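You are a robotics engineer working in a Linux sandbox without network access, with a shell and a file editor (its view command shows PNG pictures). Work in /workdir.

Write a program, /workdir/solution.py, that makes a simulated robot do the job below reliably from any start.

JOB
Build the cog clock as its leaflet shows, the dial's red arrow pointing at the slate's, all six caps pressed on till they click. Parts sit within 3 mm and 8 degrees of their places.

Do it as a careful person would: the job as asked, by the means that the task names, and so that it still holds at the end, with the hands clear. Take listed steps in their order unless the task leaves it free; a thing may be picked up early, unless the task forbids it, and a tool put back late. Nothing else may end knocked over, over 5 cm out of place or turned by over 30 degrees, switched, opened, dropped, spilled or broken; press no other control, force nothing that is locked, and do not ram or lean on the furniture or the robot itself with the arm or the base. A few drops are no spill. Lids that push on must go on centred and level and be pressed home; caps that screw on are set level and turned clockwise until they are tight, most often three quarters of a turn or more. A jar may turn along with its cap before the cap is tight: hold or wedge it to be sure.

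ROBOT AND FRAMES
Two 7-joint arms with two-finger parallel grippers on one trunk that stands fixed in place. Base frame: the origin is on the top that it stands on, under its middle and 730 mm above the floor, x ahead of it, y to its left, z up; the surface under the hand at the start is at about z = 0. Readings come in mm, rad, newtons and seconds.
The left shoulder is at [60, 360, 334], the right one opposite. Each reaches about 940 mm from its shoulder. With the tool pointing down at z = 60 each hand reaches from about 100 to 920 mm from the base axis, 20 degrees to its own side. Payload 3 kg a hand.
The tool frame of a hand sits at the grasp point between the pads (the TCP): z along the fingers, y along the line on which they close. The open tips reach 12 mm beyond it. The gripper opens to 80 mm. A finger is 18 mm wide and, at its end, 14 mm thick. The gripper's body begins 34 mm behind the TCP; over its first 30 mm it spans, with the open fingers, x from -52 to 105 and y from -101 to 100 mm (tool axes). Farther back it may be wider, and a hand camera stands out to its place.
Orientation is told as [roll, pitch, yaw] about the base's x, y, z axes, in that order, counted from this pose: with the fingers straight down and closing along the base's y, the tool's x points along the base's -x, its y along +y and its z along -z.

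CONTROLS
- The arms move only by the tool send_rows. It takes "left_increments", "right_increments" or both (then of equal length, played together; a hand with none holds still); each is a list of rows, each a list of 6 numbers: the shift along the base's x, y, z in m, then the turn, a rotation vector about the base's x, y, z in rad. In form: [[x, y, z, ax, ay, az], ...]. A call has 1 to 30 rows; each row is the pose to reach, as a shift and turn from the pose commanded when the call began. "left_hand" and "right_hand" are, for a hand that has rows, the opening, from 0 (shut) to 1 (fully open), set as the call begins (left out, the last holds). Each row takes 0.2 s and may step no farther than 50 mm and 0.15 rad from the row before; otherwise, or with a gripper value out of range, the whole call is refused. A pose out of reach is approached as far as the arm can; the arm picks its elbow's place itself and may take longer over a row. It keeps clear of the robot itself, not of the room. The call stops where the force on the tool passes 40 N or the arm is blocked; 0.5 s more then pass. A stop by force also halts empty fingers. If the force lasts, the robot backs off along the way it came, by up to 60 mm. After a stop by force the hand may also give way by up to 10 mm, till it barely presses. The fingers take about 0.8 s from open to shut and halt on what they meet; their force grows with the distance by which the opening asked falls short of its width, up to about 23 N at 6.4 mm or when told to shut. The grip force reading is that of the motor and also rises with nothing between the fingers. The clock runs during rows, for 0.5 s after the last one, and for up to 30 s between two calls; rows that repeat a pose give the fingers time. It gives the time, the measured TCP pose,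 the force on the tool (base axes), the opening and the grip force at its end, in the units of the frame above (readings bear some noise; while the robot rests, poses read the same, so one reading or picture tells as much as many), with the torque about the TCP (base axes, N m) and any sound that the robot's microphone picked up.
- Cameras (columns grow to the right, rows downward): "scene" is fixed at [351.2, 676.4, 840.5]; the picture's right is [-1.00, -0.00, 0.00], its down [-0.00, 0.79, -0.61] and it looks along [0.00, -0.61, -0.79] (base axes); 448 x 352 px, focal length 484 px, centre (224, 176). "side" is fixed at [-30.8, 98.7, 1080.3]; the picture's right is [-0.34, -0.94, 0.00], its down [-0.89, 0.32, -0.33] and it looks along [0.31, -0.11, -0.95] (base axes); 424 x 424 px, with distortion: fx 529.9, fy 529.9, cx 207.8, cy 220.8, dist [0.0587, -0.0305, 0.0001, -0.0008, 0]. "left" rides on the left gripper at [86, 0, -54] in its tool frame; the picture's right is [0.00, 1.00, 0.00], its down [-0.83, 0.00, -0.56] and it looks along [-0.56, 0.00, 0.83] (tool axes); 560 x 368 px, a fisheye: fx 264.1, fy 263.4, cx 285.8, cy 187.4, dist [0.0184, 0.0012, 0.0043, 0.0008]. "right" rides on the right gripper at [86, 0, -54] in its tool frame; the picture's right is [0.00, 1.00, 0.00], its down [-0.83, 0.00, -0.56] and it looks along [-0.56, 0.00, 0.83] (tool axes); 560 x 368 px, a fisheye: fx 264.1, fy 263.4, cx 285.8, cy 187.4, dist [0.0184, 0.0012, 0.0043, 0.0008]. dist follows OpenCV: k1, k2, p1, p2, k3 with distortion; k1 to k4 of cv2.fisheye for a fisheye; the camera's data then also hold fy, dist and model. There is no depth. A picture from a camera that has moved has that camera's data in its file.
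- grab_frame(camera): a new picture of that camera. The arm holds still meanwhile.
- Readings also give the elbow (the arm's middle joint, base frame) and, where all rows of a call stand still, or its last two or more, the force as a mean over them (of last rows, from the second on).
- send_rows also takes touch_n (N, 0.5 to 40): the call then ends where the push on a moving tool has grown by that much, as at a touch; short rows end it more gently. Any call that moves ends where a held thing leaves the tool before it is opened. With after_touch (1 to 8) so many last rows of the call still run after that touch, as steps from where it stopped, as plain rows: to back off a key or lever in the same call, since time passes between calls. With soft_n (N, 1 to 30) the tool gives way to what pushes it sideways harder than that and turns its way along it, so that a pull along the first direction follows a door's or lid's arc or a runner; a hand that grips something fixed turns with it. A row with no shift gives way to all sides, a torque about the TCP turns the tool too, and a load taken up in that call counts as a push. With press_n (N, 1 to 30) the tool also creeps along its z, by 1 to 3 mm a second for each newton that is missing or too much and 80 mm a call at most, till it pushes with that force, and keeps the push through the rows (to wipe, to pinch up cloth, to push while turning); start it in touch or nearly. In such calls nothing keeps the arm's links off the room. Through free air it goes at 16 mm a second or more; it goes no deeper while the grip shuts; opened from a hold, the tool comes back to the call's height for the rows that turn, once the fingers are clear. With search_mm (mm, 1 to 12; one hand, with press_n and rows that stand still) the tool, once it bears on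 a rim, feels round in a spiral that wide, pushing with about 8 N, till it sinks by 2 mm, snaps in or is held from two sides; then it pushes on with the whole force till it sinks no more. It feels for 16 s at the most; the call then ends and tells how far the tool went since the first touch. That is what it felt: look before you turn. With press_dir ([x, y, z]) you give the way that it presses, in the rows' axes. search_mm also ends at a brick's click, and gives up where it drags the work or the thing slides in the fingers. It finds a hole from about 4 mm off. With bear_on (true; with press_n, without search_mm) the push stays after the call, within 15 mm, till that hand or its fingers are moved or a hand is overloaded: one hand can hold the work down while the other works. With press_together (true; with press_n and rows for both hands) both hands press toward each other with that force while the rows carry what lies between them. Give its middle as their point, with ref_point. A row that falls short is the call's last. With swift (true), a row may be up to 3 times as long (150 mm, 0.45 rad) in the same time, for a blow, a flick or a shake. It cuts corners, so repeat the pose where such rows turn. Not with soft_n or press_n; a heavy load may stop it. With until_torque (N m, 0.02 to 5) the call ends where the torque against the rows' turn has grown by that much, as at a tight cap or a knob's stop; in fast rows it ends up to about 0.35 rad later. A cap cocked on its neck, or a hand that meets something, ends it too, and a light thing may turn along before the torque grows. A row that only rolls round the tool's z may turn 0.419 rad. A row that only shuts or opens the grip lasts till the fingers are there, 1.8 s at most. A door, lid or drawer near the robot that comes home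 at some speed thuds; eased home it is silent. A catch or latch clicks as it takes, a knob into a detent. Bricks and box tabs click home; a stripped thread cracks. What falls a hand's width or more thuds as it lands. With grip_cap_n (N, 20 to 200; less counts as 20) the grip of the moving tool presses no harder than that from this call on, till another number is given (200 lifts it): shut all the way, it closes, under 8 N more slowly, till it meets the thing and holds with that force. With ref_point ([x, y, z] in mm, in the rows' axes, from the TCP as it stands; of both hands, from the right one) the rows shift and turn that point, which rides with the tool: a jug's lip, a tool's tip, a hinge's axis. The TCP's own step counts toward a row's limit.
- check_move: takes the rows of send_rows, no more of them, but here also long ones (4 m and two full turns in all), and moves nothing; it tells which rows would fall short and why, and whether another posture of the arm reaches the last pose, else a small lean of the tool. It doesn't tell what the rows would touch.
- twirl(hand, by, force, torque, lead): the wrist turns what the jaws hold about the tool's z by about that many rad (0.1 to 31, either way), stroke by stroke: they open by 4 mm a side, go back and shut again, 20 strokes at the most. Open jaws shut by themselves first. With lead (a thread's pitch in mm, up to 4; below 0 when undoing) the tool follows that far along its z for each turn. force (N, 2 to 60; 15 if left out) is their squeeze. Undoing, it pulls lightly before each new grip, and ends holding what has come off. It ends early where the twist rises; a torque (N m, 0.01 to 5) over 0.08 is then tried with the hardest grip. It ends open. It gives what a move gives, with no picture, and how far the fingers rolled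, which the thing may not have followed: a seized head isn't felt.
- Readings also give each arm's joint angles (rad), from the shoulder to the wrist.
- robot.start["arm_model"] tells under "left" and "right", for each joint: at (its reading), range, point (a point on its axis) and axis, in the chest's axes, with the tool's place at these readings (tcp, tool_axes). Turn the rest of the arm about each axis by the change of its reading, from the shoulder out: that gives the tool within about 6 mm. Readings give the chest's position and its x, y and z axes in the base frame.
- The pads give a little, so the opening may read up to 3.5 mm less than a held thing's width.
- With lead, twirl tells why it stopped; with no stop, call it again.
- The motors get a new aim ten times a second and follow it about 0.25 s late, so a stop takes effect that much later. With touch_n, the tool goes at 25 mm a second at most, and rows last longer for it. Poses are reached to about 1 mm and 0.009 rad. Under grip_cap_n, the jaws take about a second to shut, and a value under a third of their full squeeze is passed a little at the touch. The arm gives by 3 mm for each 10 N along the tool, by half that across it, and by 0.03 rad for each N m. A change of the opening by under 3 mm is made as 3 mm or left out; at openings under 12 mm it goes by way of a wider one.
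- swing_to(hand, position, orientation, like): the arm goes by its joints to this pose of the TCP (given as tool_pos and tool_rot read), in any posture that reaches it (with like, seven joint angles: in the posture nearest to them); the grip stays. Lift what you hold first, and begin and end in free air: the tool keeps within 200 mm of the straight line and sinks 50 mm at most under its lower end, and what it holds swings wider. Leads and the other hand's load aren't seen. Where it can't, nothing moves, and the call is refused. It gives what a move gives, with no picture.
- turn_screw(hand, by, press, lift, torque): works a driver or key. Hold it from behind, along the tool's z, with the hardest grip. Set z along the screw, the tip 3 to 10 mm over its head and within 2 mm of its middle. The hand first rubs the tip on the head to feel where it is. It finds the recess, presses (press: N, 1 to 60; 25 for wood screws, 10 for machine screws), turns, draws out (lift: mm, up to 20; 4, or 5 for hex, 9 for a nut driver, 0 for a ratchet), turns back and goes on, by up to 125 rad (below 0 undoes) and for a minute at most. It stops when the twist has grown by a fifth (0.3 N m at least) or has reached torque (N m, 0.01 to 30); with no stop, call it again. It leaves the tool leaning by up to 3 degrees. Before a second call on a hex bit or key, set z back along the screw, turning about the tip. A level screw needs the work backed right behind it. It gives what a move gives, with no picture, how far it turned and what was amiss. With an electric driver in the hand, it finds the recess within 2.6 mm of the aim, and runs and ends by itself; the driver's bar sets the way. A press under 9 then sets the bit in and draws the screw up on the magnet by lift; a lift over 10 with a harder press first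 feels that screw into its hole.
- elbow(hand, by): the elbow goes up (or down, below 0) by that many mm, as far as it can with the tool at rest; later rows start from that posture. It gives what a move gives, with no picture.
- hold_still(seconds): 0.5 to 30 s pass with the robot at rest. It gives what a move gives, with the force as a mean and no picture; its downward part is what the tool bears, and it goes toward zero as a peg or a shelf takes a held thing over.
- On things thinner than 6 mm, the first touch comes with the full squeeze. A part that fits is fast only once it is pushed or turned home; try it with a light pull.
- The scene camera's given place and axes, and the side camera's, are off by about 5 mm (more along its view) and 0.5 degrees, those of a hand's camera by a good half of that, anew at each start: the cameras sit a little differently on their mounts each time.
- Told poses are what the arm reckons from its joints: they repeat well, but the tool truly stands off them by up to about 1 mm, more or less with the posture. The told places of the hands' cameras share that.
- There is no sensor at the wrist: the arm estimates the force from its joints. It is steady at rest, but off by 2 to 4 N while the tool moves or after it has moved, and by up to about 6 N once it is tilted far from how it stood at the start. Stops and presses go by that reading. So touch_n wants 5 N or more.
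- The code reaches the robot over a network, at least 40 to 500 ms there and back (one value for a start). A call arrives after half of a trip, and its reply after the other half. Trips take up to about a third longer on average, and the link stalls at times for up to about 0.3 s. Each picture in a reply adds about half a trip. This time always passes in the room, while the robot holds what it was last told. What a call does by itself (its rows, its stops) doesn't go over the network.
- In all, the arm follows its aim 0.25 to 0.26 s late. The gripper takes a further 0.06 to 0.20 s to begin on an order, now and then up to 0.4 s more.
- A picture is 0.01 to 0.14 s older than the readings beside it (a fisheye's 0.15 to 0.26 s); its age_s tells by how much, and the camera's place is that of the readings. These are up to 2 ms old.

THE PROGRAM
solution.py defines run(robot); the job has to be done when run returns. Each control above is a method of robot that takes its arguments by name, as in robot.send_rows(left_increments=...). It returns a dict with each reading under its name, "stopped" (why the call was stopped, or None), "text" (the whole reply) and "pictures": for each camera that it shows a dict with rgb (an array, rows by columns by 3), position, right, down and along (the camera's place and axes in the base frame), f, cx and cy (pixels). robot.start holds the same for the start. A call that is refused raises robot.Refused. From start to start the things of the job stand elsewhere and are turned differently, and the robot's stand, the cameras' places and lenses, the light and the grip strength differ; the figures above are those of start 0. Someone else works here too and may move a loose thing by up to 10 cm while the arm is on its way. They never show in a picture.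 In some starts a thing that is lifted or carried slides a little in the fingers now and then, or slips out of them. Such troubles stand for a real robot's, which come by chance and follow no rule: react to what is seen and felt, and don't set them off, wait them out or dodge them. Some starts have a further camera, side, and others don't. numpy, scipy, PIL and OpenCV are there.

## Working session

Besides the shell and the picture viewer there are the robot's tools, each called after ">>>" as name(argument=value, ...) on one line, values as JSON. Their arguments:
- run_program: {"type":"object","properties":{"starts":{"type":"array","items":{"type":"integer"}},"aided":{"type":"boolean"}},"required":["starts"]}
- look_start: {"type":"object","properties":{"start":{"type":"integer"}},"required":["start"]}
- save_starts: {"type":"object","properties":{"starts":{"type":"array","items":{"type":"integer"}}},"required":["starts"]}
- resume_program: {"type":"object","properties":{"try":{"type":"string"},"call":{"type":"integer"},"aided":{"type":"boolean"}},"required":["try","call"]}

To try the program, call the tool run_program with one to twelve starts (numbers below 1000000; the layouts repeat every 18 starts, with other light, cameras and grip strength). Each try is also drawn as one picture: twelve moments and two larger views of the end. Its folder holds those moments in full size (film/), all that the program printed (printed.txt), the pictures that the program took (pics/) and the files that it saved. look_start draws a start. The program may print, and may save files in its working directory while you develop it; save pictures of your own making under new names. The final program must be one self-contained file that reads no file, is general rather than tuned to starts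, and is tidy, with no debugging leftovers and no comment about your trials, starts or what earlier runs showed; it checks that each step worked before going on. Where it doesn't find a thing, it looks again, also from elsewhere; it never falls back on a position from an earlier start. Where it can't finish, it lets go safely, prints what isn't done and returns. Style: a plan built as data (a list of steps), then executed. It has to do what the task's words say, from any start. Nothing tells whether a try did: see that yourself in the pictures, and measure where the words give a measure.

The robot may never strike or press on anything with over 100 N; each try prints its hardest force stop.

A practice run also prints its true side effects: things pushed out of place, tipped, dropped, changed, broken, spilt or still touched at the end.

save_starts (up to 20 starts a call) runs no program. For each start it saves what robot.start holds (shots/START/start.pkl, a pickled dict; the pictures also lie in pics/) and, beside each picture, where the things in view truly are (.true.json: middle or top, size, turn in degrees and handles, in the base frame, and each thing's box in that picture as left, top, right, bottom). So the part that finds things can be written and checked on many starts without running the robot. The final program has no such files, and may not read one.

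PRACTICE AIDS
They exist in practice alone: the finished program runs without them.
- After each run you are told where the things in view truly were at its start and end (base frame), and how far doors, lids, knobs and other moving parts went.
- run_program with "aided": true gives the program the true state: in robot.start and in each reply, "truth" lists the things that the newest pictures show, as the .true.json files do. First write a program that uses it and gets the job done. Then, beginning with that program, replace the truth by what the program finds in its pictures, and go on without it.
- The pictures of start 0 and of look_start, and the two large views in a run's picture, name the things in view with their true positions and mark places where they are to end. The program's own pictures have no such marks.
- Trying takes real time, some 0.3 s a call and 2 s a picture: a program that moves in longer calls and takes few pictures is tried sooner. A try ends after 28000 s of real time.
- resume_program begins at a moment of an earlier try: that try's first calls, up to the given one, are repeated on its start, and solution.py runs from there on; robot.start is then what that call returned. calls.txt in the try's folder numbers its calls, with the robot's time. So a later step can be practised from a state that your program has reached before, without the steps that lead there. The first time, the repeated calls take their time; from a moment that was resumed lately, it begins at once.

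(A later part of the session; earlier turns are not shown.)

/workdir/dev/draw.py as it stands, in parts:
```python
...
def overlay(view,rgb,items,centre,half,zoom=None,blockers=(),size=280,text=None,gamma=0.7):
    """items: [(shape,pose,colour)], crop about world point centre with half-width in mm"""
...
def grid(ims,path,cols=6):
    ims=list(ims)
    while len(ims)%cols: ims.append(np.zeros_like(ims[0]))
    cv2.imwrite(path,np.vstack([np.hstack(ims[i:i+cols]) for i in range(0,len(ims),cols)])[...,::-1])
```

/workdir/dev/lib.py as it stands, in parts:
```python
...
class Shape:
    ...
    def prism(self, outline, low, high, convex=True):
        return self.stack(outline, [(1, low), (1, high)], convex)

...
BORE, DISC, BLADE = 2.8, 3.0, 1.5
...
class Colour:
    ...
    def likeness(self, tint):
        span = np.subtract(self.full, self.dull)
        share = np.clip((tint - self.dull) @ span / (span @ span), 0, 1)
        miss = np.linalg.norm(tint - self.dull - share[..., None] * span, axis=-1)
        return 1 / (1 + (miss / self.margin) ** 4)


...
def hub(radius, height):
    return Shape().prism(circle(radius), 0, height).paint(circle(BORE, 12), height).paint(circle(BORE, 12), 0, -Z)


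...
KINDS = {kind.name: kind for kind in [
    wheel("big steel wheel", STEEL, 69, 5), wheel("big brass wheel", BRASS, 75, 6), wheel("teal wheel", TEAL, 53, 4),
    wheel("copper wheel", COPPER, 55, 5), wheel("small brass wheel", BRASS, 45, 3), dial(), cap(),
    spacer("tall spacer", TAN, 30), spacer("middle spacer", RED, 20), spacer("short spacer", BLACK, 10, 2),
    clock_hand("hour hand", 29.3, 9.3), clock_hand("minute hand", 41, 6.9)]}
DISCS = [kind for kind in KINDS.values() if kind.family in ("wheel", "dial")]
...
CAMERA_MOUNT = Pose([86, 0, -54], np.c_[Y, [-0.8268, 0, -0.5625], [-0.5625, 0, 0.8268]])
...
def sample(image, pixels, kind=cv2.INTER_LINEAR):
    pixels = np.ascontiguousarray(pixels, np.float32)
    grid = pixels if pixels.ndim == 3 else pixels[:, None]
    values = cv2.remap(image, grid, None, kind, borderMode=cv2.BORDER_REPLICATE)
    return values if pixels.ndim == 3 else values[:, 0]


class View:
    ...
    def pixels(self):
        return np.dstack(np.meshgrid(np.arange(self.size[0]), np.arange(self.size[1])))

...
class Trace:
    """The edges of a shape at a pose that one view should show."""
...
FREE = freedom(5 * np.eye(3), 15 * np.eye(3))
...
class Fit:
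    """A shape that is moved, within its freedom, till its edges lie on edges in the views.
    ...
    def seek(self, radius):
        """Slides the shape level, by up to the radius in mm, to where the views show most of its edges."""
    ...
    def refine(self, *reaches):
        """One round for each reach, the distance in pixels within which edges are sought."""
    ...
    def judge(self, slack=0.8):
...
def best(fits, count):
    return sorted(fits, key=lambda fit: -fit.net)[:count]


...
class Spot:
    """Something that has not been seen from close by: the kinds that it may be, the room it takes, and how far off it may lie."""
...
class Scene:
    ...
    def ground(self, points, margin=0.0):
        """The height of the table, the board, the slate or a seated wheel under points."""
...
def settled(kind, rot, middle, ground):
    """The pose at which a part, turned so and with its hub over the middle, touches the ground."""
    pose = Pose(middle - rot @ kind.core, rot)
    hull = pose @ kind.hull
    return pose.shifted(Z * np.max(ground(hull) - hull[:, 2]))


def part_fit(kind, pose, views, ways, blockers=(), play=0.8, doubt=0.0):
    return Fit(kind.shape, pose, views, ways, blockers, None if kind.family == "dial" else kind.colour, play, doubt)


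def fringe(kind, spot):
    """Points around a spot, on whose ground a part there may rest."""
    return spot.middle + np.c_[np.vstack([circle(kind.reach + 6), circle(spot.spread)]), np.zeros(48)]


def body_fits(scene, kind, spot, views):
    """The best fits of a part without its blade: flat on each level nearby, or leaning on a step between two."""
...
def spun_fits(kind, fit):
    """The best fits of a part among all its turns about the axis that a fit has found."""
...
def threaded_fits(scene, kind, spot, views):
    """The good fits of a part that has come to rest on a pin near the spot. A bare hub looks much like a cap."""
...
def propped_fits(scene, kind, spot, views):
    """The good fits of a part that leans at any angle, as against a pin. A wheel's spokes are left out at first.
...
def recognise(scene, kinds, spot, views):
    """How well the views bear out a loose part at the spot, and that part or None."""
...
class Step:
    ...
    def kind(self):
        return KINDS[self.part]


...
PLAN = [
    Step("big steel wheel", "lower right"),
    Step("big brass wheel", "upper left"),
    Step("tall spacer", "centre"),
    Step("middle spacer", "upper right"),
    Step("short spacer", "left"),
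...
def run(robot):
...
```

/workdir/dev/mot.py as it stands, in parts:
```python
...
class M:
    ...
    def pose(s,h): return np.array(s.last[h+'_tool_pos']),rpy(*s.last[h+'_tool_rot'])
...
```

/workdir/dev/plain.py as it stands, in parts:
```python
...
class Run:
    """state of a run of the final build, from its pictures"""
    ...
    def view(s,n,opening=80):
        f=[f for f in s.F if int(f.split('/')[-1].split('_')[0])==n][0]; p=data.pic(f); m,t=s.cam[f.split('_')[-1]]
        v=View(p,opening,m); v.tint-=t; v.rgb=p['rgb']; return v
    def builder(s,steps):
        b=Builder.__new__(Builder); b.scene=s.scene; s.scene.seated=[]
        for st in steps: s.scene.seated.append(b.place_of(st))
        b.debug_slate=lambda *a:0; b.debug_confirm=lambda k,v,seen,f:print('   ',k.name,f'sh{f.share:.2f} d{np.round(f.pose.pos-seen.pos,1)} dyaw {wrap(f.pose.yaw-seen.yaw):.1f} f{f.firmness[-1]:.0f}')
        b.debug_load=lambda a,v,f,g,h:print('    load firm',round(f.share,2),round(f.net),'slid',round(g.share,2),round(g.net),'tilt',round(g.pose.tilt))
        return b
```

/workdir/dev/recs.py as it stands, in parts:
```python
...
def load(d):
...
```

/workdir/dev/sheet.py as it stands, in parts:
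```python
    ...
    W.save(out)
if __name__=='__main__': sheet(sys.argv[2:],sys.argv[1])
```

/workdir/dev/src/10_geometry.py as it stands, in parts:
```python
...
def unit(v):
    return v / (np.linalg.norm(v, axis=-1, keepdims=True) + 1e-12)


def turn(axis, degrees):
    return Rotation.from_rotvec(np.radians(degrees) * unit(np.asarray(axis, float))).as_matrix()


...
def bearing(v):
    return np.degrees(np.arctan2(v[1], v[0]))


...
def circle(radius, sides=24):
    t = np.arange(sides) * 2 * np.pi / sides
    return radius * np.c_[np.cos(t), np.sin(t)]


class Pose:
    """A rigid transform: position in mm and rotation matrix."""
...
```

View /workdir/runs/077_start1615/film.png

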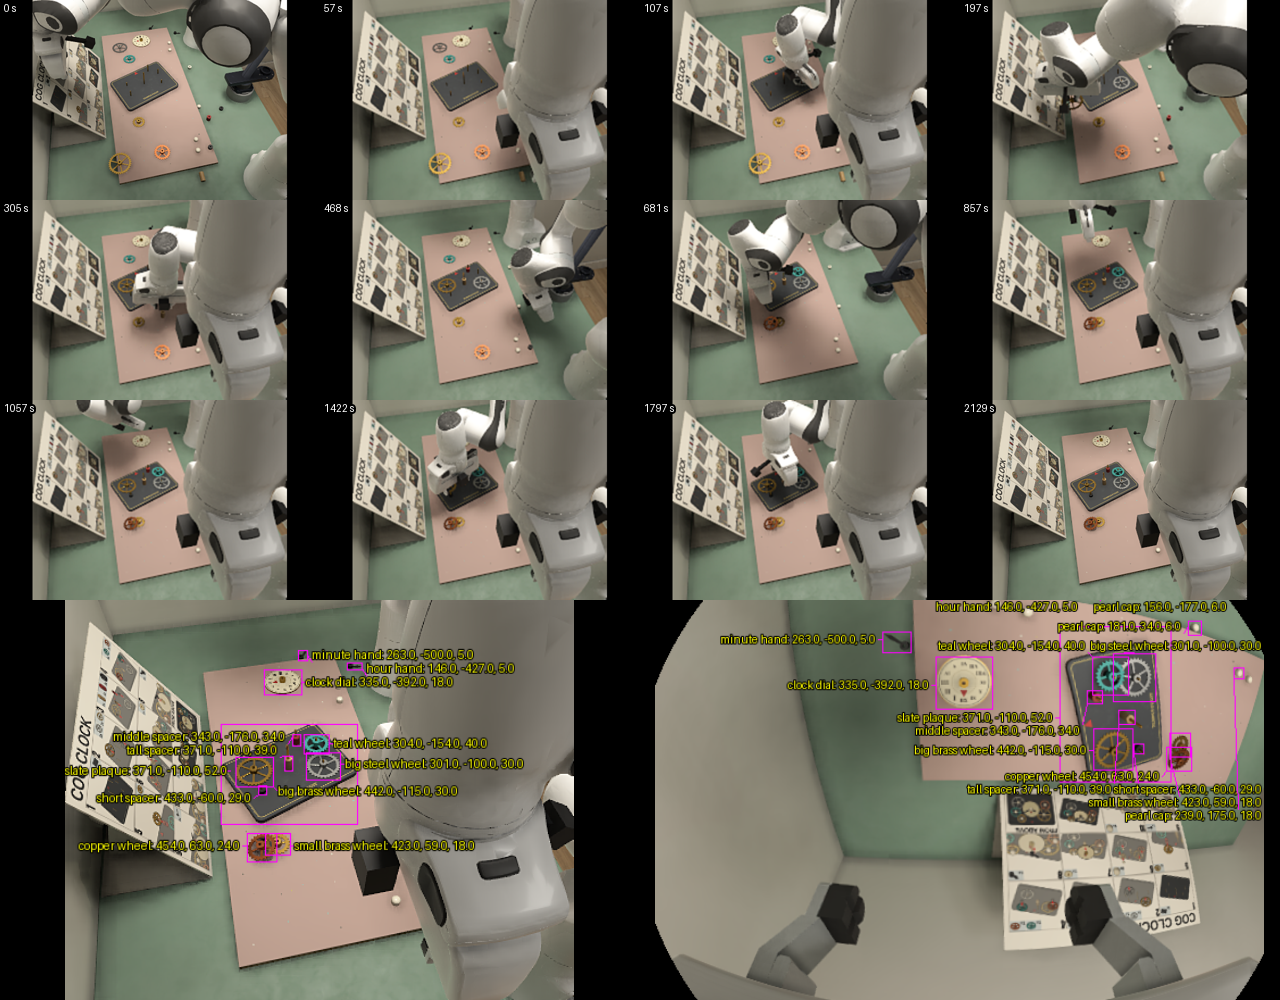

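View /workdir/runs/077_start1625/film.png

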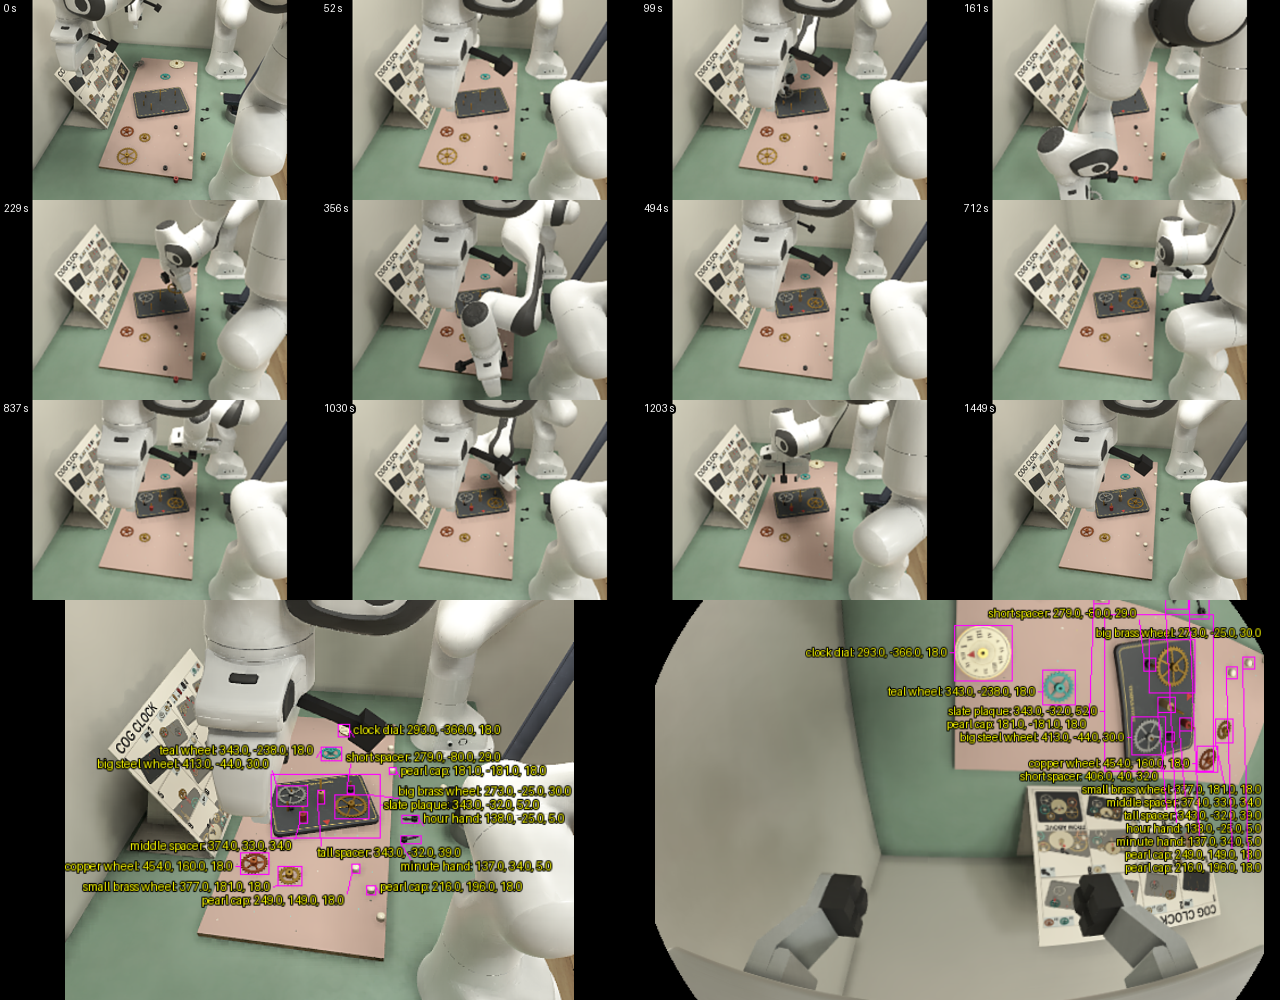

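```bash
cd /workdir && cat dev/plain.py dev/pn.py; ls runs/077_start1615/pics | wc -l; ls runs/077_start1625/pics | wc -l; cat dev/src/30_vision.py
```

```text
from recs import *
class Run:
    """state of a run of the final build, from its pictures"""
    def __init__(s,name):
        s.d='/workdir/runs/'+name; s.F=files(s.d); s.cam={}; V=[]
        for side,n in(('left',4),('right',5)):
            P=[data.pic(f) for f in s.F if f.endswith(side)][:n]; m=find_mount(P[0],80); own=[View(p,80,m) for p in P]
            t=commonest_tint(np.vstack([v.board_tint() for v in own])); s.cam[side]=m,t
            for v in own: v.tint-=t
            V+=own
        s.scene=Scene(V); s.scene.find_slate(V)
    def view(s,n,opening=80):
        f=[f for f in s.F if int(f.split('/')[-1].split('_')[0])==n][0]; p=data.pic(f); m,t=s.cam[f.split('_')[-1]]
        v=View(p,opening,m); v.tint-=t; v.rgb=p['rgb']; return v
    def builder(s,steps):
        b=Builder.__new__(Builder); b.scene=s.scene; s.scene.seated=[]
        for st in steps: s.scene.seated.append(b.place_of(st))
        b.debug_slate=lambda *a:0; b.debug_confirm=lambda k,v,seen,f:print('   ',k.name,f'sh{f.share:.2f} d{np.round(f.pose.pos-seen.pos,1)} dyaw {wrap(f.pose.yaw-seen.yaw):.1f} f{f.firmness[-1]:.0f}')
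        b.debug_load=lambda a,v,f,g,h:print('    load firm',round(f.share,2),round(f.net),'slid',round(g.share,2),round(g.net),'tilt',round(g.pose.tilt))
        return b
import sys,cv2,numpy as np,glob
# pn.py run a b [cols]: contact sheet of the pictures whose file number lies in a..b ; or pn.py run n,n,n
d='/workdir/runs/'+sys.argv[1]
F=sorted((f for f in glob.glob(f'{d}/pics/*.png') if '/000_' not in f),key=lambda f:int(f.split('/')[-1].split('_')[0]))
num=lambda f:int(f.split('/')[-1].split('_')[0])
if ',' in sys.argv[2]: S=[int(x) for x in sys.argv[2].split(',') if x]; F=[f for f in F if num(f) in S]; c=int(sys.argv[3]) if len(sys.argv)>3 else 3
else: F=[f for f in F if int(sys.argv[2])<=num(f)<=int(sys.argv[3])]; c=int(sys.argv[4]) if len(sys.argv)>4 else 3
ims=[]
for f in F:
    im=cv2.imread(f); im=(255*(im/255.)**0.75).astype(np.uint8)
    cv2.putText(im,f.split('/')[-1],(4,16),0,0.5,(0,255,255),1,cv2.LINE_AA); ims.append(im)
c=min(c,len(ims))
while len(ims)%c: ims.append(ims[0]*0)
cv2.imwrite('/workdir/view/a.png',np.vstack([np.hstack(ims[i:i+c]) for i in range(0,len(ims),c)]))
318
346
# ---------------------------------------------------------------- pictures

CAMERA_MOUNT = Pose([86, 0, -54], np.c_[Y, [-0.8268, 0, -0.5625], [-0.5625, 0, 0.8268]])
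PAD_CORNERS = np.array([[10.7, 8.2, 6.85], [10.1, 8.4, -6.95], [-5.6, 6.95, -7.65]])


def mirrored_boxes(low, high, opening):
    """A box on one finger, given from the pad's face outward, and its twin on the other finger."""
    low, high = np.add(low, Y * opening / 2), np.add(high, Y * opening / 2)
    return [(low, high), (np.array([low[0], -high[1], low[2]]), np.array([high[0], -low[1], high[2]]))]


def finger_boxes(opening):
    pieces = [([-9, 0, -6], [9, 14, 12]), ([-9, 5, -14], [9, 21, -6]),
              ([-10, 9, -22], [10, 26, -14]), ([-10.5, 3, -34], [10.5, 26.5, -22])]
    return [box for low, high in pieces for box in mirrored_boxes(low, high, opening)]


BODY_BOXES = [(np.array(low), np.array(high)) for low, high in [
    ([-19, -101, -46], [19, 101, -34]), ([-32, -104, -105], [32, 104, -46]), ([-52, -23, -88], [-28, 23, -45]),
    ([20, -15, -105], [105, 15, -61]), ([78, -15, -82], [97, 15, -50]), ([-46, -46, -210], [46, 46, -105])]]


def sample(image, pixels, kind=cv2.INTER_LINEAR):
    pixels = np.ascontiguousarray(pixels, np.float32)
    grid = pixels if pixels.ndim == 3 else pixels[:, None]
    values = cv2.remap(image, grid, None, kind, borderMode=cv2.BORDER_REPLICATE)
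    return values if pixels.ndim == 3 else values[:, 0]


class View:
    """A picture from a hand's fisheye camera.

    The mount is the camera's true place on the tool. Colours are kept as tint (log of red and of blue over
    green), which shadows hardly change, and as light (log of brightness).
    """

    def __init__(self, picture, opening, mount=CAMERA_MOUNT):
        axes = np.array([picture["right"], picture["down"], picture["along"]], float).T
        self.tool = Pose(picture["position"], Rotation.from_matrix(axes).as_matrix()) @ CAMERA_MOUNT.inv
        self.pose = self.tool @ mount
        self.opening, self.mask = opening, None
        self.focal = np.array([picture["f"], picture["fy"]])
        self.centre = np.array([picture["cx"], picture["cy"]])
        self.lens = np.r_[picture["dist"][::-1], 1]
        rgb = np.asarray(picture["rgb"], np.float32)
        self.size = np.array(rgb.shape[1::-1])
        logs = np.log(cv2.GaussianBlur(rgb, (0, 0), 0.7) + 4)
        self.tint = np.dstack([logs[..., 0] - logs[..., 1], logs[..., 2] - logs[..., 1]])
        self.light = logs.mean(axis=2)
        self.slopes = self.colour_slopes(rgb)
        self.blockers = [(Solid.box(*box), self.tool) for box in finger_boxes(opening) + BODY_BOXES[:1]]

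    @staticmethod
    def colour_slopes(rgb):
        """Gradients of brightness and of two colour contrasts, relative to the brightness around."""
        around = cv2.GaussianBlur(rgb, (0, 0), 6.0) + 14
        smooth = cv2.GaussianBlur(rgb, (0, 0), 0.6)
        mix = np.array([[1 / 3, 1 / 3, 1 / 3], [2, -2, 0], [0, -1.4, 1.4]], np.float32)
        return [(cv2.Scharr(smooth, -1, dx, 1 - dx, scale=1 / 32) / around) @ mix.T for dx in (1, 0)]

    def project(self, points):
        q = (np.asarray(points, float) - self.pose.pos) @ self.pose.rot
        r = np.hypot(q[..., 0], q[..., 1]) + 1e-9
        theta = np.arctan2(r, q[..., 2])
        return self.centre + self.focal * q[..., :2] * (theta * np.polyval(self.lens, theta ** 2) / r)[..., None]

    def rays(self, pixels):
        xy = (np.asarray(pixels, float) - self.centre) / self.focal
        bent = np.linalg.norm(xy, axis=-1) + 1e-9
        theta = bent
        for _ in range(6):
            theta = bent / np.polyval(self.lens, theta ** 2)
        return np.concatenate([xy * (np.sin(theta) / bent)[..., None], np.cos(theta)[..., None]], -1) @ self.pose.rot.T

    def on_level(self, pixels, z):
        """Where the rays of these pixels meet the level plane at height z."""
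        rays = self.rays(pixels)
        return self.pose.pos + rays * ((z - self.pose.pos[2]) / np.minimum(rays[..., 2], -1e-3))[..., None]

    @property
    def pixels(self):
        return np.dstack(np.meshgrid(np.arange(self.size[0]), np.arange(self.size[1])))

    def scale(self, point):
        """Pixels to the millimetre at a point."""
        return self.focal[0] / np.linalg.norm(point - self.pose.pos)

    def unhidden(self):
        """The pixels that show the top and not the robot."""
        if self.mask is None:
            coarse = self.pixels[2::4, 2::4]
            seen = self.sees(self.on_level(coarse.reshape(-1, 2), 2), ROBOT_BLOCKERS).reshape(coarse.shape[:2])
            self.mask = cv2.resize(cv2.erode(np.uint8(seen), np.ones((3, 3))), self.size) > 0
        return self.mask

    def board_tint(self):
        """The tints seen where the middle of the work lies; most of these are the board's."""
        ground = self.on_level(self.pixels[::4, ::4], BOARD_TOP)
        middle = (np.abs(ground[..., 0] - 340) < 170) & (np.abs(ground[..., 1]) < 380)
        return self.tint[::4, ::4][self.unhidden()[::4, ::4] & middle]

    def in_frame(self, pixels, border=4):
        inside = np.all((pixels > border) & (pixels < self.size - 1 - border), axis=-1)
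        return inside & (np.linalg.norm((pixels - self.centre) / self.focal, axis=-1) < 1.02)

    def sees(self, points, blockers=()):
        seen = self.in_frame(self.project(points))
        for solid, pose in [*self.blockers, *blockers]:
            back = pose.inv
            seen[seen] = ~solid.hides(back @ points[seen], back @ self.pose.pos)
        return seen


# ---------------------------------------------------------------- fitting a shape to pictures


class Trace:
    """The edges of a shape at a pose that one view should show."""

    STEP = 0.5

    def __init__(self, shape, pose, view, blockers, colour=None):
        eye = pose.inv @ view.pose.pos
        to_eye = unit(eye - shape.points)
        facing_a, facing_b = (shape.face_a * to_eye).sum(1), (shape.face_b * to_eye).sum(1)
        paint = shape.style >= Shape.PAINT
        outline = ((facing_a > 0) != (facing_b > 0)) & ~paint
        crease = (shape.style == Shape.CREASE) & (np.minimum(facing_a, facing_b) > 0.1)
        keep = np.flatnonzero(outline | crease | (paint & (facing_a > 0.2)))
        for solid in shape.solids:
            keep = keep[~solid.hides(shape.points[keep], eye)]
        keep = keep[view.sees(pose @ shape.points[keep], blockers)]
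        self.view, self.colour, self.count = view, colour, len(keep)
        self.style, self.outline, self.paint = shape.style[keep], outline[keep], paint[keep]
        self.firm = self.outline | self.paint
        across = unit(np.cross(to_eye[keep], shape.along[keep]))
        outward = shape.face_b[keep] + shape.face_a[keep] * ~self.paint[:, None]
        self.across = (across * np.where((across * outward).sum(1) < 0, -1, 1)[:, None]) @ pose.rot.T
        self.points = pose @ shape.points[keep]
        self.pixels = view.project(self.points)
        normal = view.project(self.points + self.across) - self.pixels
        self.scale, self.normal = np.linalg.norm(normal, axis=1), unit(normal)[:, None]
        self.length = np.linalg.norm(view.project(self.points + shape.along[keep] @ pose.rot.T) - self.pixels, axis=1)

    def evidence(self, shifts, kind=cv2.INTER_CUBIC):
        """For each piece of edge and each shift in pixels: the strength of a like edge there, and the belief in it."""
        places, normal = self.pixels[:, None] + shifts, self.normal
        gx, gy = (sample(slope, places, kind) for slope in self.view.slopes)
        over, beside = gx * normal[..., :1] + gy * normal[..., 1:], gy * normal[..., :1] - gx * normal[..., 1:]
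        strength = np.maximum(np.linalg.norm(over, axis=2) - 0.6 * np.linalg.norm(beside, axis=2), 0)
        strength[self.paint[:, None] & (over[..., 0] > 0)] = 0
        for style, sign in (Shape.LIGHT_LINE, 1), (Shape.DARK_LINE, -1):
            rows = self.style == style
            if rows.any():
                flanks = [sum(sample(slope, (places + 1.5 * side * normal)[rows], kind)[..., 0] * normal[rows, :, i]
                              for i, slope in enumerate(self.view.slopes)) * -side * sign for side in (-1, 1)]
                strength[rows] = np.sqrt(np.maximum(flanks, 0).prod(axis=0))
        belief = strength ** 2 / (strength ** 2 + 0.04 ** 2)
        if self.colour:
            own = 0.15 + 0.85 * self.colour.likeness(sample(self.view.tint, places - 1.5 * normal))
            if self.colour.dark:
                own = own * np.where(over[..., 0] > 0, 1, 0.3)
            belief[self.outline] *= own[self.outline]
        return strength, belief

    def matches(self, reach):
        """For each piece of edge: how many pixels off its best match within the reach lies, and the trust in that match."""
        offsets = np.arange(-reach, reach + 0.01, self.STEP)
        s, belief = self.evidence(offsets[:, None] * self.normal)
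        peak = (s[:, 1:-1] >= s[:, :-2]) & (s[:, 1:-1] > s[:, 2:])
        merit = peak * belief[:, 1:-1] * np.exp(-0.5 * (offsets[1:-1] / (0.6 * reach)) ** 2)
        rows, best = np.arange(self.count), (merit * s[:, 1:-1] ** 0.3).argmax(axis=1) + 1
        before, top, after = s[rows, best - 1], s[rows, best], s[rows, best + 1]
        fine = np.clip(0.5 * (after - before) / (2 * top - before - after + 1e-9), -0.5, 0.5)
        return offsets[best] + self.STEP * fine, belief[rows, best] * (merit.max(axis=1) > 0)

    def net(self, match, doubt):
        """The length of edge found, less a toll on the length sought that the doubt adds to."""
        weight, toll = self.length * np.where(self.firm, 1, 0.6), np.where(self.firm, 0.4, 0.25) + doubt
        return weight @ match - weight @ toll


def freedom(shifts=(), turns=()):
    """The ways in which a fit may move a pose: each vector's length is the likely shift in mm or turn in degrees."""
    return np.transpose([np.r_[v, 0, 0, 0] for v in shifts] + [np.r_[0, 0, 0, np.radians(v)] for v in turns])


FREE = freedom(5 * np.eye(3), 15 * np.eye(3))
FLAT = freedom([5 * X, 5 * Y], [30 * Z])


class Fit:
    """A shape that is moved, within its freedom, till its edges lie on edges in the views.

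    Each view may stand off its told place by the play. Net tells how well the views bear the pose out,
    share is the part of the outline that was found, and firmness tells how well they fix each of the ways.
    """

    def __init__(self, shape, pose, views, ways=FREE, blockers=(), colour=None, play=0.0, doubt=0.0):
        self.shape, self.pose, self.views, self.ways = shape, pose, views, ways
        self.blockers, self.colour, self.play, self.doubt = blockers, colour, play, doubt
        self.moved = np.zeros(ways.shape[1] + 3 * len(views))
        self.net, self.share, self.firmness = 0.0, 0.0, np.zeros(ways.shape[1])

    def traces(self):
        nudges = self.play * self.moved[self.ways.shape[1]:].reshape(-1, 3)
        traces = [Trace(self.shape, self.pose.shifted(nudge), view, self.blockers, self.colour)
                  for view, nudge in zip(self.views, nudges)]
        return {i: trace for i, trace in enumerate(traces) if trace.count}

    def seek(self, radius):
        """Slides the shape level, by up to the radius in mm, to where the views show most of its edges."""
        steps = np.arange(-radius, radius + 1.0)
        shifts = np.array([(x, y, 0) for x, y in product(steps, steps)])
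        score = np.zeros((len(steps), len(steps)), np.float32)
        for trace in self.traces().values():
            middle = trace.points.mean(axis=0)
            _, belief = trace.evidence(trace.view.project(middle + shifts) - trace.view.project(middle), cv2.INTER_LINEAR)
            own = np.float32(trace.net(belief, self.doubt)).reshape(score.shape)
            score += 0.3 * own + 0.7 * cv2.dilate(own, None)
        self.pose, self.net = self.pose.shifted(shifts[score.argmax()]), score.max()
        return self

    def refine(self, *reaches):
        """One round for each reach, the distance in pixels within which edges are sought."""
        for reach in reaches:
            traces, pivot = self.traces(), self.pose @ self.shape.points.mean(axis=0)
            if not traces:
                break
            slope = np.vstack([t.scale[:, None] * np.c_[np.c_[t.across, np.cross(t.points - pivot, t.across)] @ self.ways,
                               np.kron(np.eye(len(self.views))[i], self.play * t.across)] for i, t in traces.items()])
            offset, trust = np.hstack([trace.matches(reach) for trace in traces.values()])
            trust = trust * np.hstack([t.length * np.where(t.firm, 1, 0.4) for t in traces.values()]) / 8
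            step = np.zeros_like(self.moved)
            for width in (reach, reach / 2, reach / 4):
                weight = trust / (1 + ((offset - slope @ step) / width) ** 2)
                stiffness = np.eye(len(step)) + slope.T @ (slope * weight[:, None])
                step = np.linalg.solve(stiffness, slope.T @ (weight * offset) - self.moved)
            self.moved, self.firmness = self.moved + step, np.diag(stiffness)[:self.ways.shape[1]]
            change = self.ways @ step[:self.ways.shape[1]]
            self.pose = self.pose.turned(Rotation.from_rotvec(change[3:]).as_matrix(), pivot).shifted(change[:3])
        return self

    def judge(self, slack=0.8):
        net = found = sought = 0.0
        for trace in self.traces().values():
            offset, trust = trace.matches(max(2.5, 2 * slack))
            match = trust * np.exp(-0.5 * (offset / slack) ** 2)
            net += trace.net(match, self.doubt)
            found += trace.length[trace.firm] @ match[trace.firm]
            sought += trace.length[trace.firm].sum()
        self.net, self.share = net, found / (sought + 5)
        return self


def best(fits, count):
    return sorted(fits, key=lambda fit: -fit.net)[:count]


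def best_fit(fits, *reaches):
    return best((fit.refine(*reaches).judge() for fit in fits), 1)[0]


def pad_shape(opening):
    """The edges of the dark finger pads that stand out in the hand's own pictures."""
    shape = Shape(1.0)
    for side in (-1, 1):
        tip, heel, far = (PAD_CORNERS + Y * opening / 2) * [1, side, 1]
        inward = -side * Y
        shape.edge(heel + Z, tip - Z, X, inward, Shape.PAINT)
        shape.edge(heel + 1.3 * inward - X, far + X, -Z, inward, Shape.PAINT)
        shape.edge(tip + inward, tip + 6 * inward, X, -Z, Shape.PAINT)
        shape.edge(far + inward, far + 5 * inward, -Z, X, Shape.PAINT)
    return shape


def find_mount(picture, opening):
    """Where the camera truly sits on its hand, judged by where it sees the finger pads."""
    view, pads = View(picture, opening), pad_shape(opening)
    view.blockers = []
    guesses = [view.tool @ Pose(CAMERA_MOUNT.rot @ offset) for offset in product((-4, 0, 4), (-4, 0, 4), (-4, 4))]
    fit = best_fit([Fit(pads, guess, [view], freedom(20 * np.eye(3))) for guess in guesses], 8, 6, 4, 3, 2, 2)
    return CAMERA_MOUNT.shifted(-(view.tool.inv @ fit.pose).pos)


def commonest_tint(tints):
    """The densest cluster among the redder half of these tints."""
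    centre = np.median(tints[tints[:, 0] > np.median(tints[:, 0])], axis=0)
    for _ in range(5):
        centre = tints[np.linalg.norm(tints - centre, axis=1) < 0.05].mean(axis=0)
    return centre
```

```bash
cd /workdir/dev && cat > t_near.py <<'EOF'
from plain import *
import sys
def near(run, point, lo=0, dist=175, off=0.5):
    out=[]
    for f in run.F:
        n=int(f.split('/')[-1].split('_')[0])
        if n<lo: continue
        import json
        j=json.load(open(f+'.json'))
        d=np.subtract(point,j['position']); a=np.arccos(unit(d)@unit(np.array(j['along'])))
        axes = np.array([j["right"], j["down"], j["along"]], float).T
        tool = Pose(j["position"], Rotation.from_matrix(axes).as_matrix()) @ CAMERA_MOUNT.inv
        if np.linalg.norm(d)<dist and a<off: out.append((n,round(np.linalg.norm(d)),round(a,2),np.round(tool@[10,0,62]).tolist()))
    return out
if __name__=='__main__':
    r=Run(sys.argv[1]); 
    print(r.scene.slate.pos,r.scene.slate.yaw)
    for o in near(r,eval(sys.argv[2]),int(sys.argv[3])): print(o)
EOF
python t_near.py 077_start1615 "[454,63,24]" 300 | head -30; python t_near.py 077_start1625 "[406,4,32]" 300 | head -50; cat recs.py draw.py
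```

```text
[ 371.1260152  -109.30251861   24.        ] -159.32772494197772
(562, 132, np.float64(0.04), [453.0, 69.0, 17.0])
(569, 136, np.float64(0.05), [453.0, 69.0, 17.0])
(642, 133, np.float64(0.02), [453.0, 63.0, 17.0])
(649, 132, np.float64(0.01), [453.0, 62.0, 17.0])
(671, 139, np.float64(0.25), [419.0, 60.0, 17.0])
(678, 133, np.float64(0.26), [419.0, 62.0, 17.0])
(780, 147, np.float64(0.29), [493.0, 46.0, 31.0])
[342.60572894 -32.53473894  24.        ] 18.563150442984252
(302, 127, np.float64(0.31), [376.0, 32.0, 36.0])
(310, 94, np.float64(0.35), [377.0, 32.0, -13.0])
(313, 136, np.float64(0.32), [378.0, 32.0, 46.0])
(530, 140, np.float64(0.17), [384.0, -9.0, 27.0])
(539, 105, np.float64(0.3), [383.0, -10.0, -11.0])
(542, 146, np.float64(0.18), [381.0, -11.0, 33.0])
(551, 138, np.float64(0.03), [410.0, 7.0, 29.0])
(556, 138, np.float64(0.03), [411.0, 7.0, 29.0])
(563, 136, np.float64(0.03), [409.0, 8.0, 29.0])
(570, 156, np.float64(0.17), [404.0, -28.0, 35.0])
(989, 165, np.float64(0.46), [331.0, -7.0, 30.0])
(1029, 128, np.float64(0.35), [404.0, -42.0, 31.0])
(1036, 165, np.float64(0.24), [404.0, -42.0, 31.0])
(1041, 129, np.float64(0.15), [386.0, 10.0, 28.0])
(1048, 147, np.float64(0.12), [386.0, 10.0, 29.0])
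(1055, 138, np.float64(0.03), [403.0, 3.0, 31.0])
(1157, 167, np.float64(0.23), [368.0, -24.0, 29.0])
(1164, 117, np.float64(0.35), [368.0, -24.0, 28.0])
(1171, 152, np.float64(0.22), [400.0, -30.0, 31.0])
(1178, 149, np.float64(0.42), [350.0, 28.0, 29.0])
(1185, 155, np.float64(0.4), [350.0, 28.0, 28.0])
(1202, 146, np.float64(0.11), [421.0, -7.0, 28.0])
(1210, 135, np.float64(0.14), [421.0, -8.0, 29.0])
(1217, 139, np.float64(0.02), [403.0, 3.0, 31.0])
(1220, 161, np.float64(0.23), [403.0, 46.0, 28.0])
(1227, 129, np.float64(0.31), [403.0, 45.0, 29.0])
import sys,os; os.environ['OMP_NUM_THREADS']=os.environ['OPENBLAS_NUM_THREADS']='1'; sys.path.insert(0,'/workdir/dev')
import pickle,glob,numpy as np,lib,data
from lib import *
cv2.setNumThreads(1)
def files(d): return sorted((f[:-4] for f in glob.glob(f'{d}/pics/*.png') if '/000_' not in f),key=lambda f:int(f.split('/')[-1].split('_')[0]))
def load(d):
    R=pickle.load(open(d+'/rec.pkl','rb')); F=files(d)
    for r in R:
        r['file']=F[r['pic']-1] if r['pic']<=len(F) else None
        r['slate']=Pose(*r['slate']); r['seated']=[Part(KINDS[k],Pose(*p)) for k,p in r['seated']]
        r['load']=r['load'] and Part(KINDS[r['load'][0]],Pose(*r['load'][1])); r['step']=Step(*r['step']); r['dir']=d
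        for k in('end','at'):
            if k in r: r[k]=Pose(*r[k])
    return R
def view(r):
    p=data.pic(r['file']); v=View(p,r['opening'],Pose(r['mount'],CAMERA_MOUNT.rot)); v.tint-=r['tint']; v.rgb=p['rgb']; return v
class B(Builder):
    def __init__(s,r):
        s.scene=Scene.__new__(Scene); s.scene.slate=r['slate']; s.scene.seated=r['seated']; s.scene.loose=[]; s.scene.board=Pose([340,0,12]); s.scene.board_half=np.array([165.,370])
    def debug_slate(s,v,f): s.sf=f
    def debug_load(s,a,v,f,g): s.firm,s.slid=f,g
class A:
    def __init__(s,r): s.load=r['load']
import numpy as np, cv2
import lib
def overlay(view,rgb,items,centre,half,zoom=None,blockers=(),size=280,text=None,gamma=0.7):
    """items: [(shape,pose,colour)], crop about world point centre with half-width in mm"""
    c=view.project(centre); h=max(12,half*view.focal[0]/np.linalg.norm(centre-view.pose.pos)); z=size/(2*h)
    M=np.array([[-z,0,size/2+c[0]*z],[0,-z,size/2+c[1]*z]])
    im=cv2.warpAffine((255*(rgb/255.)**gamma).astype(np.uint8),M,(size,size),flags=cv2.INTER_CUBIC)
    for shape,pose,col in items:
        t=lib.Trace(shape,pose,view,blockers)
        if t.count:
            for p in view.project(t.points)@M[:,:2].T+M[:,2]: cv2.circle(im,(int(p[0]*16),int(p[1]*16)),14,col,-1,cv2.LINE_AA,4)
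    if text:
        for i,l in enumerate(text.split('\n')): cv2.putText(im,l,(2,12+13*i),0,0.42,(255,255,0),1,cv2.LINE_AA)
    return im
def grid(ims,path,cols=6):
    ims=list(ims)
    while len(ims)%cols: ims.append(np.zeros_like(ims[0]))
    cv2.imwrite(path,np.vstack([np.hstack(ims[i:i+cols]) for i in range(0,len(ims),cols)])[...,::-1])
```

```bash
cd /workdir/dev && cat > t_77.py <<'EOF'
from plain import *
from draw import *
import time
ims=[]
def show(r,kind,spot,ns):
    V=[r.view(n) for n in ns]; sc=r.scene; t=time.time()
    fits=body_fits(sc,kind,spot,V)
    fits+=[part_fit(kind,f.pose,V,FREE,f.blockers,doubt=0.05).refine(5,4,3,3,2,2).judge() for f in best(fits,3)]
    fits+=threaded_fits(sc,kind,spot,V)
    for f in best(fits,4): print(ns,'rest',round(f.net),round(f.share,2),np.round(f.pose@kind.core,1),round(f.pose.tilt))
    pf=propped_fits(sc,kind,spot,V)
    for f in best(pf,2): print(ns,'prop',round(f.net),round(f.share,2),np.round(f.pose@kind.core,1),round(f.pose.tilt))
    net,p=recognise(sc,[kind],spot,V); print('  ->',round(net),p and (np.round(p.middle,1),round(p.pose.tilt)),round(time.time()-t))
    f=best(fits,1)[0]
    for v,n in zip(V,ns):
        ims.append(overlay(v,v.rgb,[],spot.middle,45 if kind in DISCS else 28,text=str(n),gamma=0.6)); ims.append(overlay(v,v.rgb,[(kind.shape,f.pose,(0,255,0))],spot.middle,45 if kind in DISCS else 28,gamma=0.6))
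r=Run('077_start1615'); r.builder(PLAN[:7]); k=KINDS['copper wheel']
show(r,k,Spot([k],np.array([453.,69,17]),None,1),(562,569))
show(r,k,Spot([k],np.array([453.,63,17]),None,1),(642,649))
r=Run('077_start1625'); r.builder(PLAN[:5]); k=KINDS['short spacer']
show(r,k,Spot([k],np.array([410.,7,29]),None,1,10),(556,563))
show(r,k,Spot([k],np.array([403.,3,31]),None,1,10),(1041,1048,1055))
show(r,k,Spot([k],np.array([403.,3,31]),None,1,10),(1202,1210,1217))
grid(ims,'/workdir/view/a.png',6)
EOF
python t_77.py
```

```text
(562, 569) rest -199 0.19 [455.9  65.4  18.9] 11
(562, 569) rest -236 0.16 [456.1  65.1  18. ] 0
(562, 569) rest -239 0.19 [456.4  65.6  19.2] 8
(562, 569) rest -257 0.15 [455.3  65.4  18. ] 0
  -> 0 None 8
(642, 649) rest -182 0.21 [456.1  65.3  18.7] 11
(642, 649) rest -232 0.17 [455.2  65.7  18. ] 0
(642, 649) rest -247 0.2 [456.3  65.2  19. ] 7
(642, 649) rest -251 0.14 [456.9  65.7  18. ] 0
  -> 0 None 8
(556, 563) rest -36 0.23 [405.2   3.2  30.1] 92
(556, 563) rest -44 0.22 [404.9   3.8  32. ] 90
(556, 563) rest -48 0.23 [410.   -1.2  31.4] 88
(556, 563) rest -51 0.21 [405.8   4.9  32. ] 90
  -> 0 None 0
(1041, 1048, 1055) rest -31 0.29 [404.2   3.5  32. ] 90
(1041, 1048, 1055) rest -34 0.29 [403.5   3.6  32. ] 90
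(1041, 1048, 1055) rest -36 0.29 [404.3   3.6  31.7] 88
(1041, 1048, 1055) rest -37 0.28 [404.3   3.6  31.7] 88
  -> -31 (array([404.2,   3.5,  32. ]), 90) 1
(1202, 1210, 1217) rest -21 0.32 [404.3   3.8  32. ] 90
(1202, 1210, 1217) rest -24 0.33 [404.6   4.   31.4] 88
(1202, 1210, 1217) rest -24 0.33 [404.4   3.9  31.6] 87
(1202, 1210, 1217) rest -25 0.33 [404.4   3.9  31.5] 88
  -> -21 (array([404.3,   3.8,  32. ]), 90) 1
```

View /workdir/view/a.png

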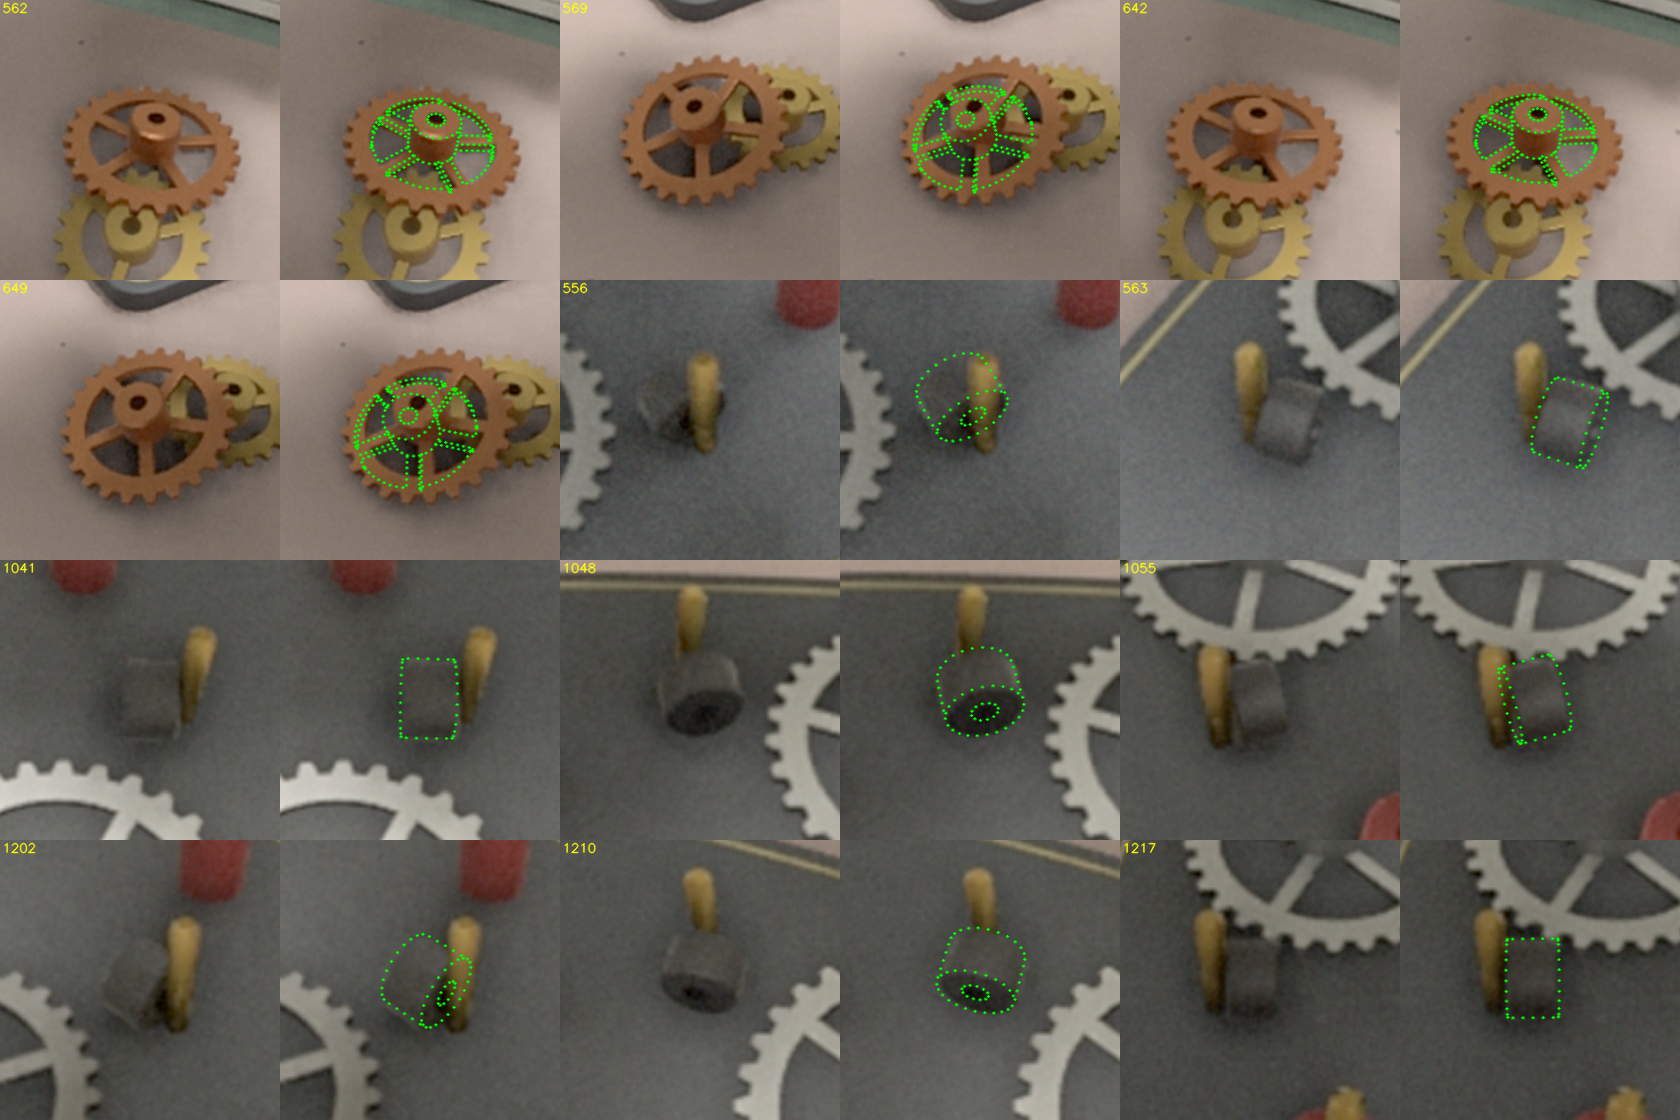

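```bash
cd /workdir/dev && cat > t_77b.py <<'EOF'
from plain import *
from draw import *
r=Run('077_start1615'); r.builder(PLAN[:7]); kind=KINDS['copper wheel']; scene=r.scene
for ns,m in (((562,569),[453.,69,17]),((642,649),[453.,63,17])):
    spot=Spot([kind],np.array(m),None,1); views=[r.view(n) for n in ns]
    ring = hub(8, 12).prism(circle(kind.reach - 7.5, 36)[::-1], 0, DISC, convex=False)
    body, blockers = replace(kind, shape=ring), scene.blockers()
    rots = [turn(Z, yaw) @ turn(X, tilt) for tilt in range(15, 180, 15) for yaw in np.linspace(0, 360, round(18 * np.sin(np.radians(tilt))), endpoint=False)]
    levels=np.unique(scene.ground(fringe(kind, spot))); print(levels)
    poses = [settled(body, rot, spot.middle, lambda _: level) for level in levels for rot in rots]
    fits = best((part_fit(body, pose, views, FREE, blockers, doubt=-0.2).seek(spot.spread) for pose in poses), 20)
    for f in fits[:5]: print('seek',round(f.net),np.round(f.pose@kind.core,1),round(f.pose.tilt),round(bearing(f.pose.axis)))
    fits = best((fit.refine(8, 6, 4, 3, 3, 2).judge() for fit in fits), 3)
    for f in fits: print('ref',round(f.net),round(f.share,2),np.round(f.pose@kind.core,1),round(f.pose.tilt),round(bearing(f.pose.axis)))
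    fits = [spun for fit in fits for spun in spun_fits(kind, fit)]
    for f in best(fits,3): print('spun',round(f.net),round(f.share,2),np.round(f.pose@kind.core,1),round(f.pose.tilt),round(bearing(f.pose.axis)))
    f=best(fits,1)[0]
    for v in views:
        t=Trace(kind.shape,f.pose,v,blockers,kind.colour); tint=sample(v.tint,(t.pixels[:,None]-1.5*t.normal))[t.outline,0]
        print(np.percentile(tint,[10,50,90],axis=0).round(2).tolist(),kind.colour.likeness(tint).mean().round(2))
    g=Fit(kind.shape,f.pose,views,FREE,blockers,None,0.8).refine(3,2).judge(); print('no colour',g.net,g.share)
ims=[overlay(v,v.rgb,[(kind.shape,f.pose,(0,255,0))],spot.middle,40,gamma=0.6) for v in views]
r=Run('077_start1625'); b=r.builder(PLAN[:5])
N=[int(f.split('/')[-1].split('_')[0]) for f in r.F]
for n in [n for n in N if 515<=n<=551]:
    v=r.view(n,15); ims.append(overlay(v,v.rgb,[],v.tool@[0,0,15],35,text=f'{n} z{v.tool.pos[2]:.0f} t{180-v.tool.tilt:.0f}',gamma=0.55))
grid(ims,'/workdir/view/a.png',4)
EOF
python t_77b.py; sed -n 520,545p ../runs/077_start1625/calls.txt | awk '{printf "%s:%s:%s ", $1,$2,substr($4,1,5)}'
```

```text
[12.]
seek 287 [452.   65.   24.9] 15 -18
seek 201 [453.   63.   24.9] 15 54
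seek 174 [453.   65.   24.9] 15 -90
seek 170 [454.   64.   19.9] 165 -162
seek 162 [451.   65.   23.1] 150 150
ref 245 0.39 [452.8  64.4  23.4] 14 1
ref 245 0.39 [452.7  64.4  23.5] 14 0
ref 177 0.34 [452.9  64.5  23.2] 12 -16
spun 357 0.37 [452.7  64.4  23.5] 14 -1
spun 356 0.37 [452.7  64.4  23.5] 14 -1
spun 356 0.37 [452.7  64.4  23.5] 14 -1
[[0.37, -0.58], [0.42, -0.45], [0.56, -0.35]] 0.57
[[0.35, -0.77], [0.42, -0.51], [0.57, -0.37]] 0.38
no colour 440.1910339564463 0.7036959069367132
[12.]
seek 271 [452.   65.   24.9] 15 -18
seek 197 [453.   63.   24.9] 15 54
seek 180 [452.   64.   23.1] 150 -170
seek 174 [454.   64.   19.9] 165 -162
seek 165 [451.   65.   23.1] 150 150
ref 240 0.37 [452.9  64.3  23.4] 14 -1
ref 236 0.37 [452.9  64.3  23.4] 14 -1
ref 160 0.33 [453.1  64.5  23.4] 12 -19
spun 351 0.35 [452.9  64.4  23.4] 14 -1
spun 349 0.35 [452.8  64.4  23.4] 14 -1
spun 348 0.35 [452.8  64.4  23.4] 14 -1
[[0.37, -0.63], [0.42, -0.46], [0.65, -0.35]] 0.56
[[0.37, -0.76], [0.43, -0.53], [0.58, -0.38]] 0.34
no colour 427.7685342310801 0.6860620750683908
520:670.4:check 521:671.9:send_ 522:673.3:send_ 523:673.5:grab_ 524:674.4:check 525:675.8:send_ 526:677.5:swing 527:677.7:check 528:679.3:send_ 529:681.0:send_ 530:681.1:grab_ 531:681.6:check 532:683.2:send_ 533:685.1:swing 534:685.2:check 535:686.7:send_ 536:688.3:send_ 537:688.5:grab_ 538:691.9:check 539:693.3:send_ 540:695.6:swing 541:695.7:check 542:697.5:send_ 543:699.0:send_ 544:699.1:grab_ 545:699.6:check 
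```

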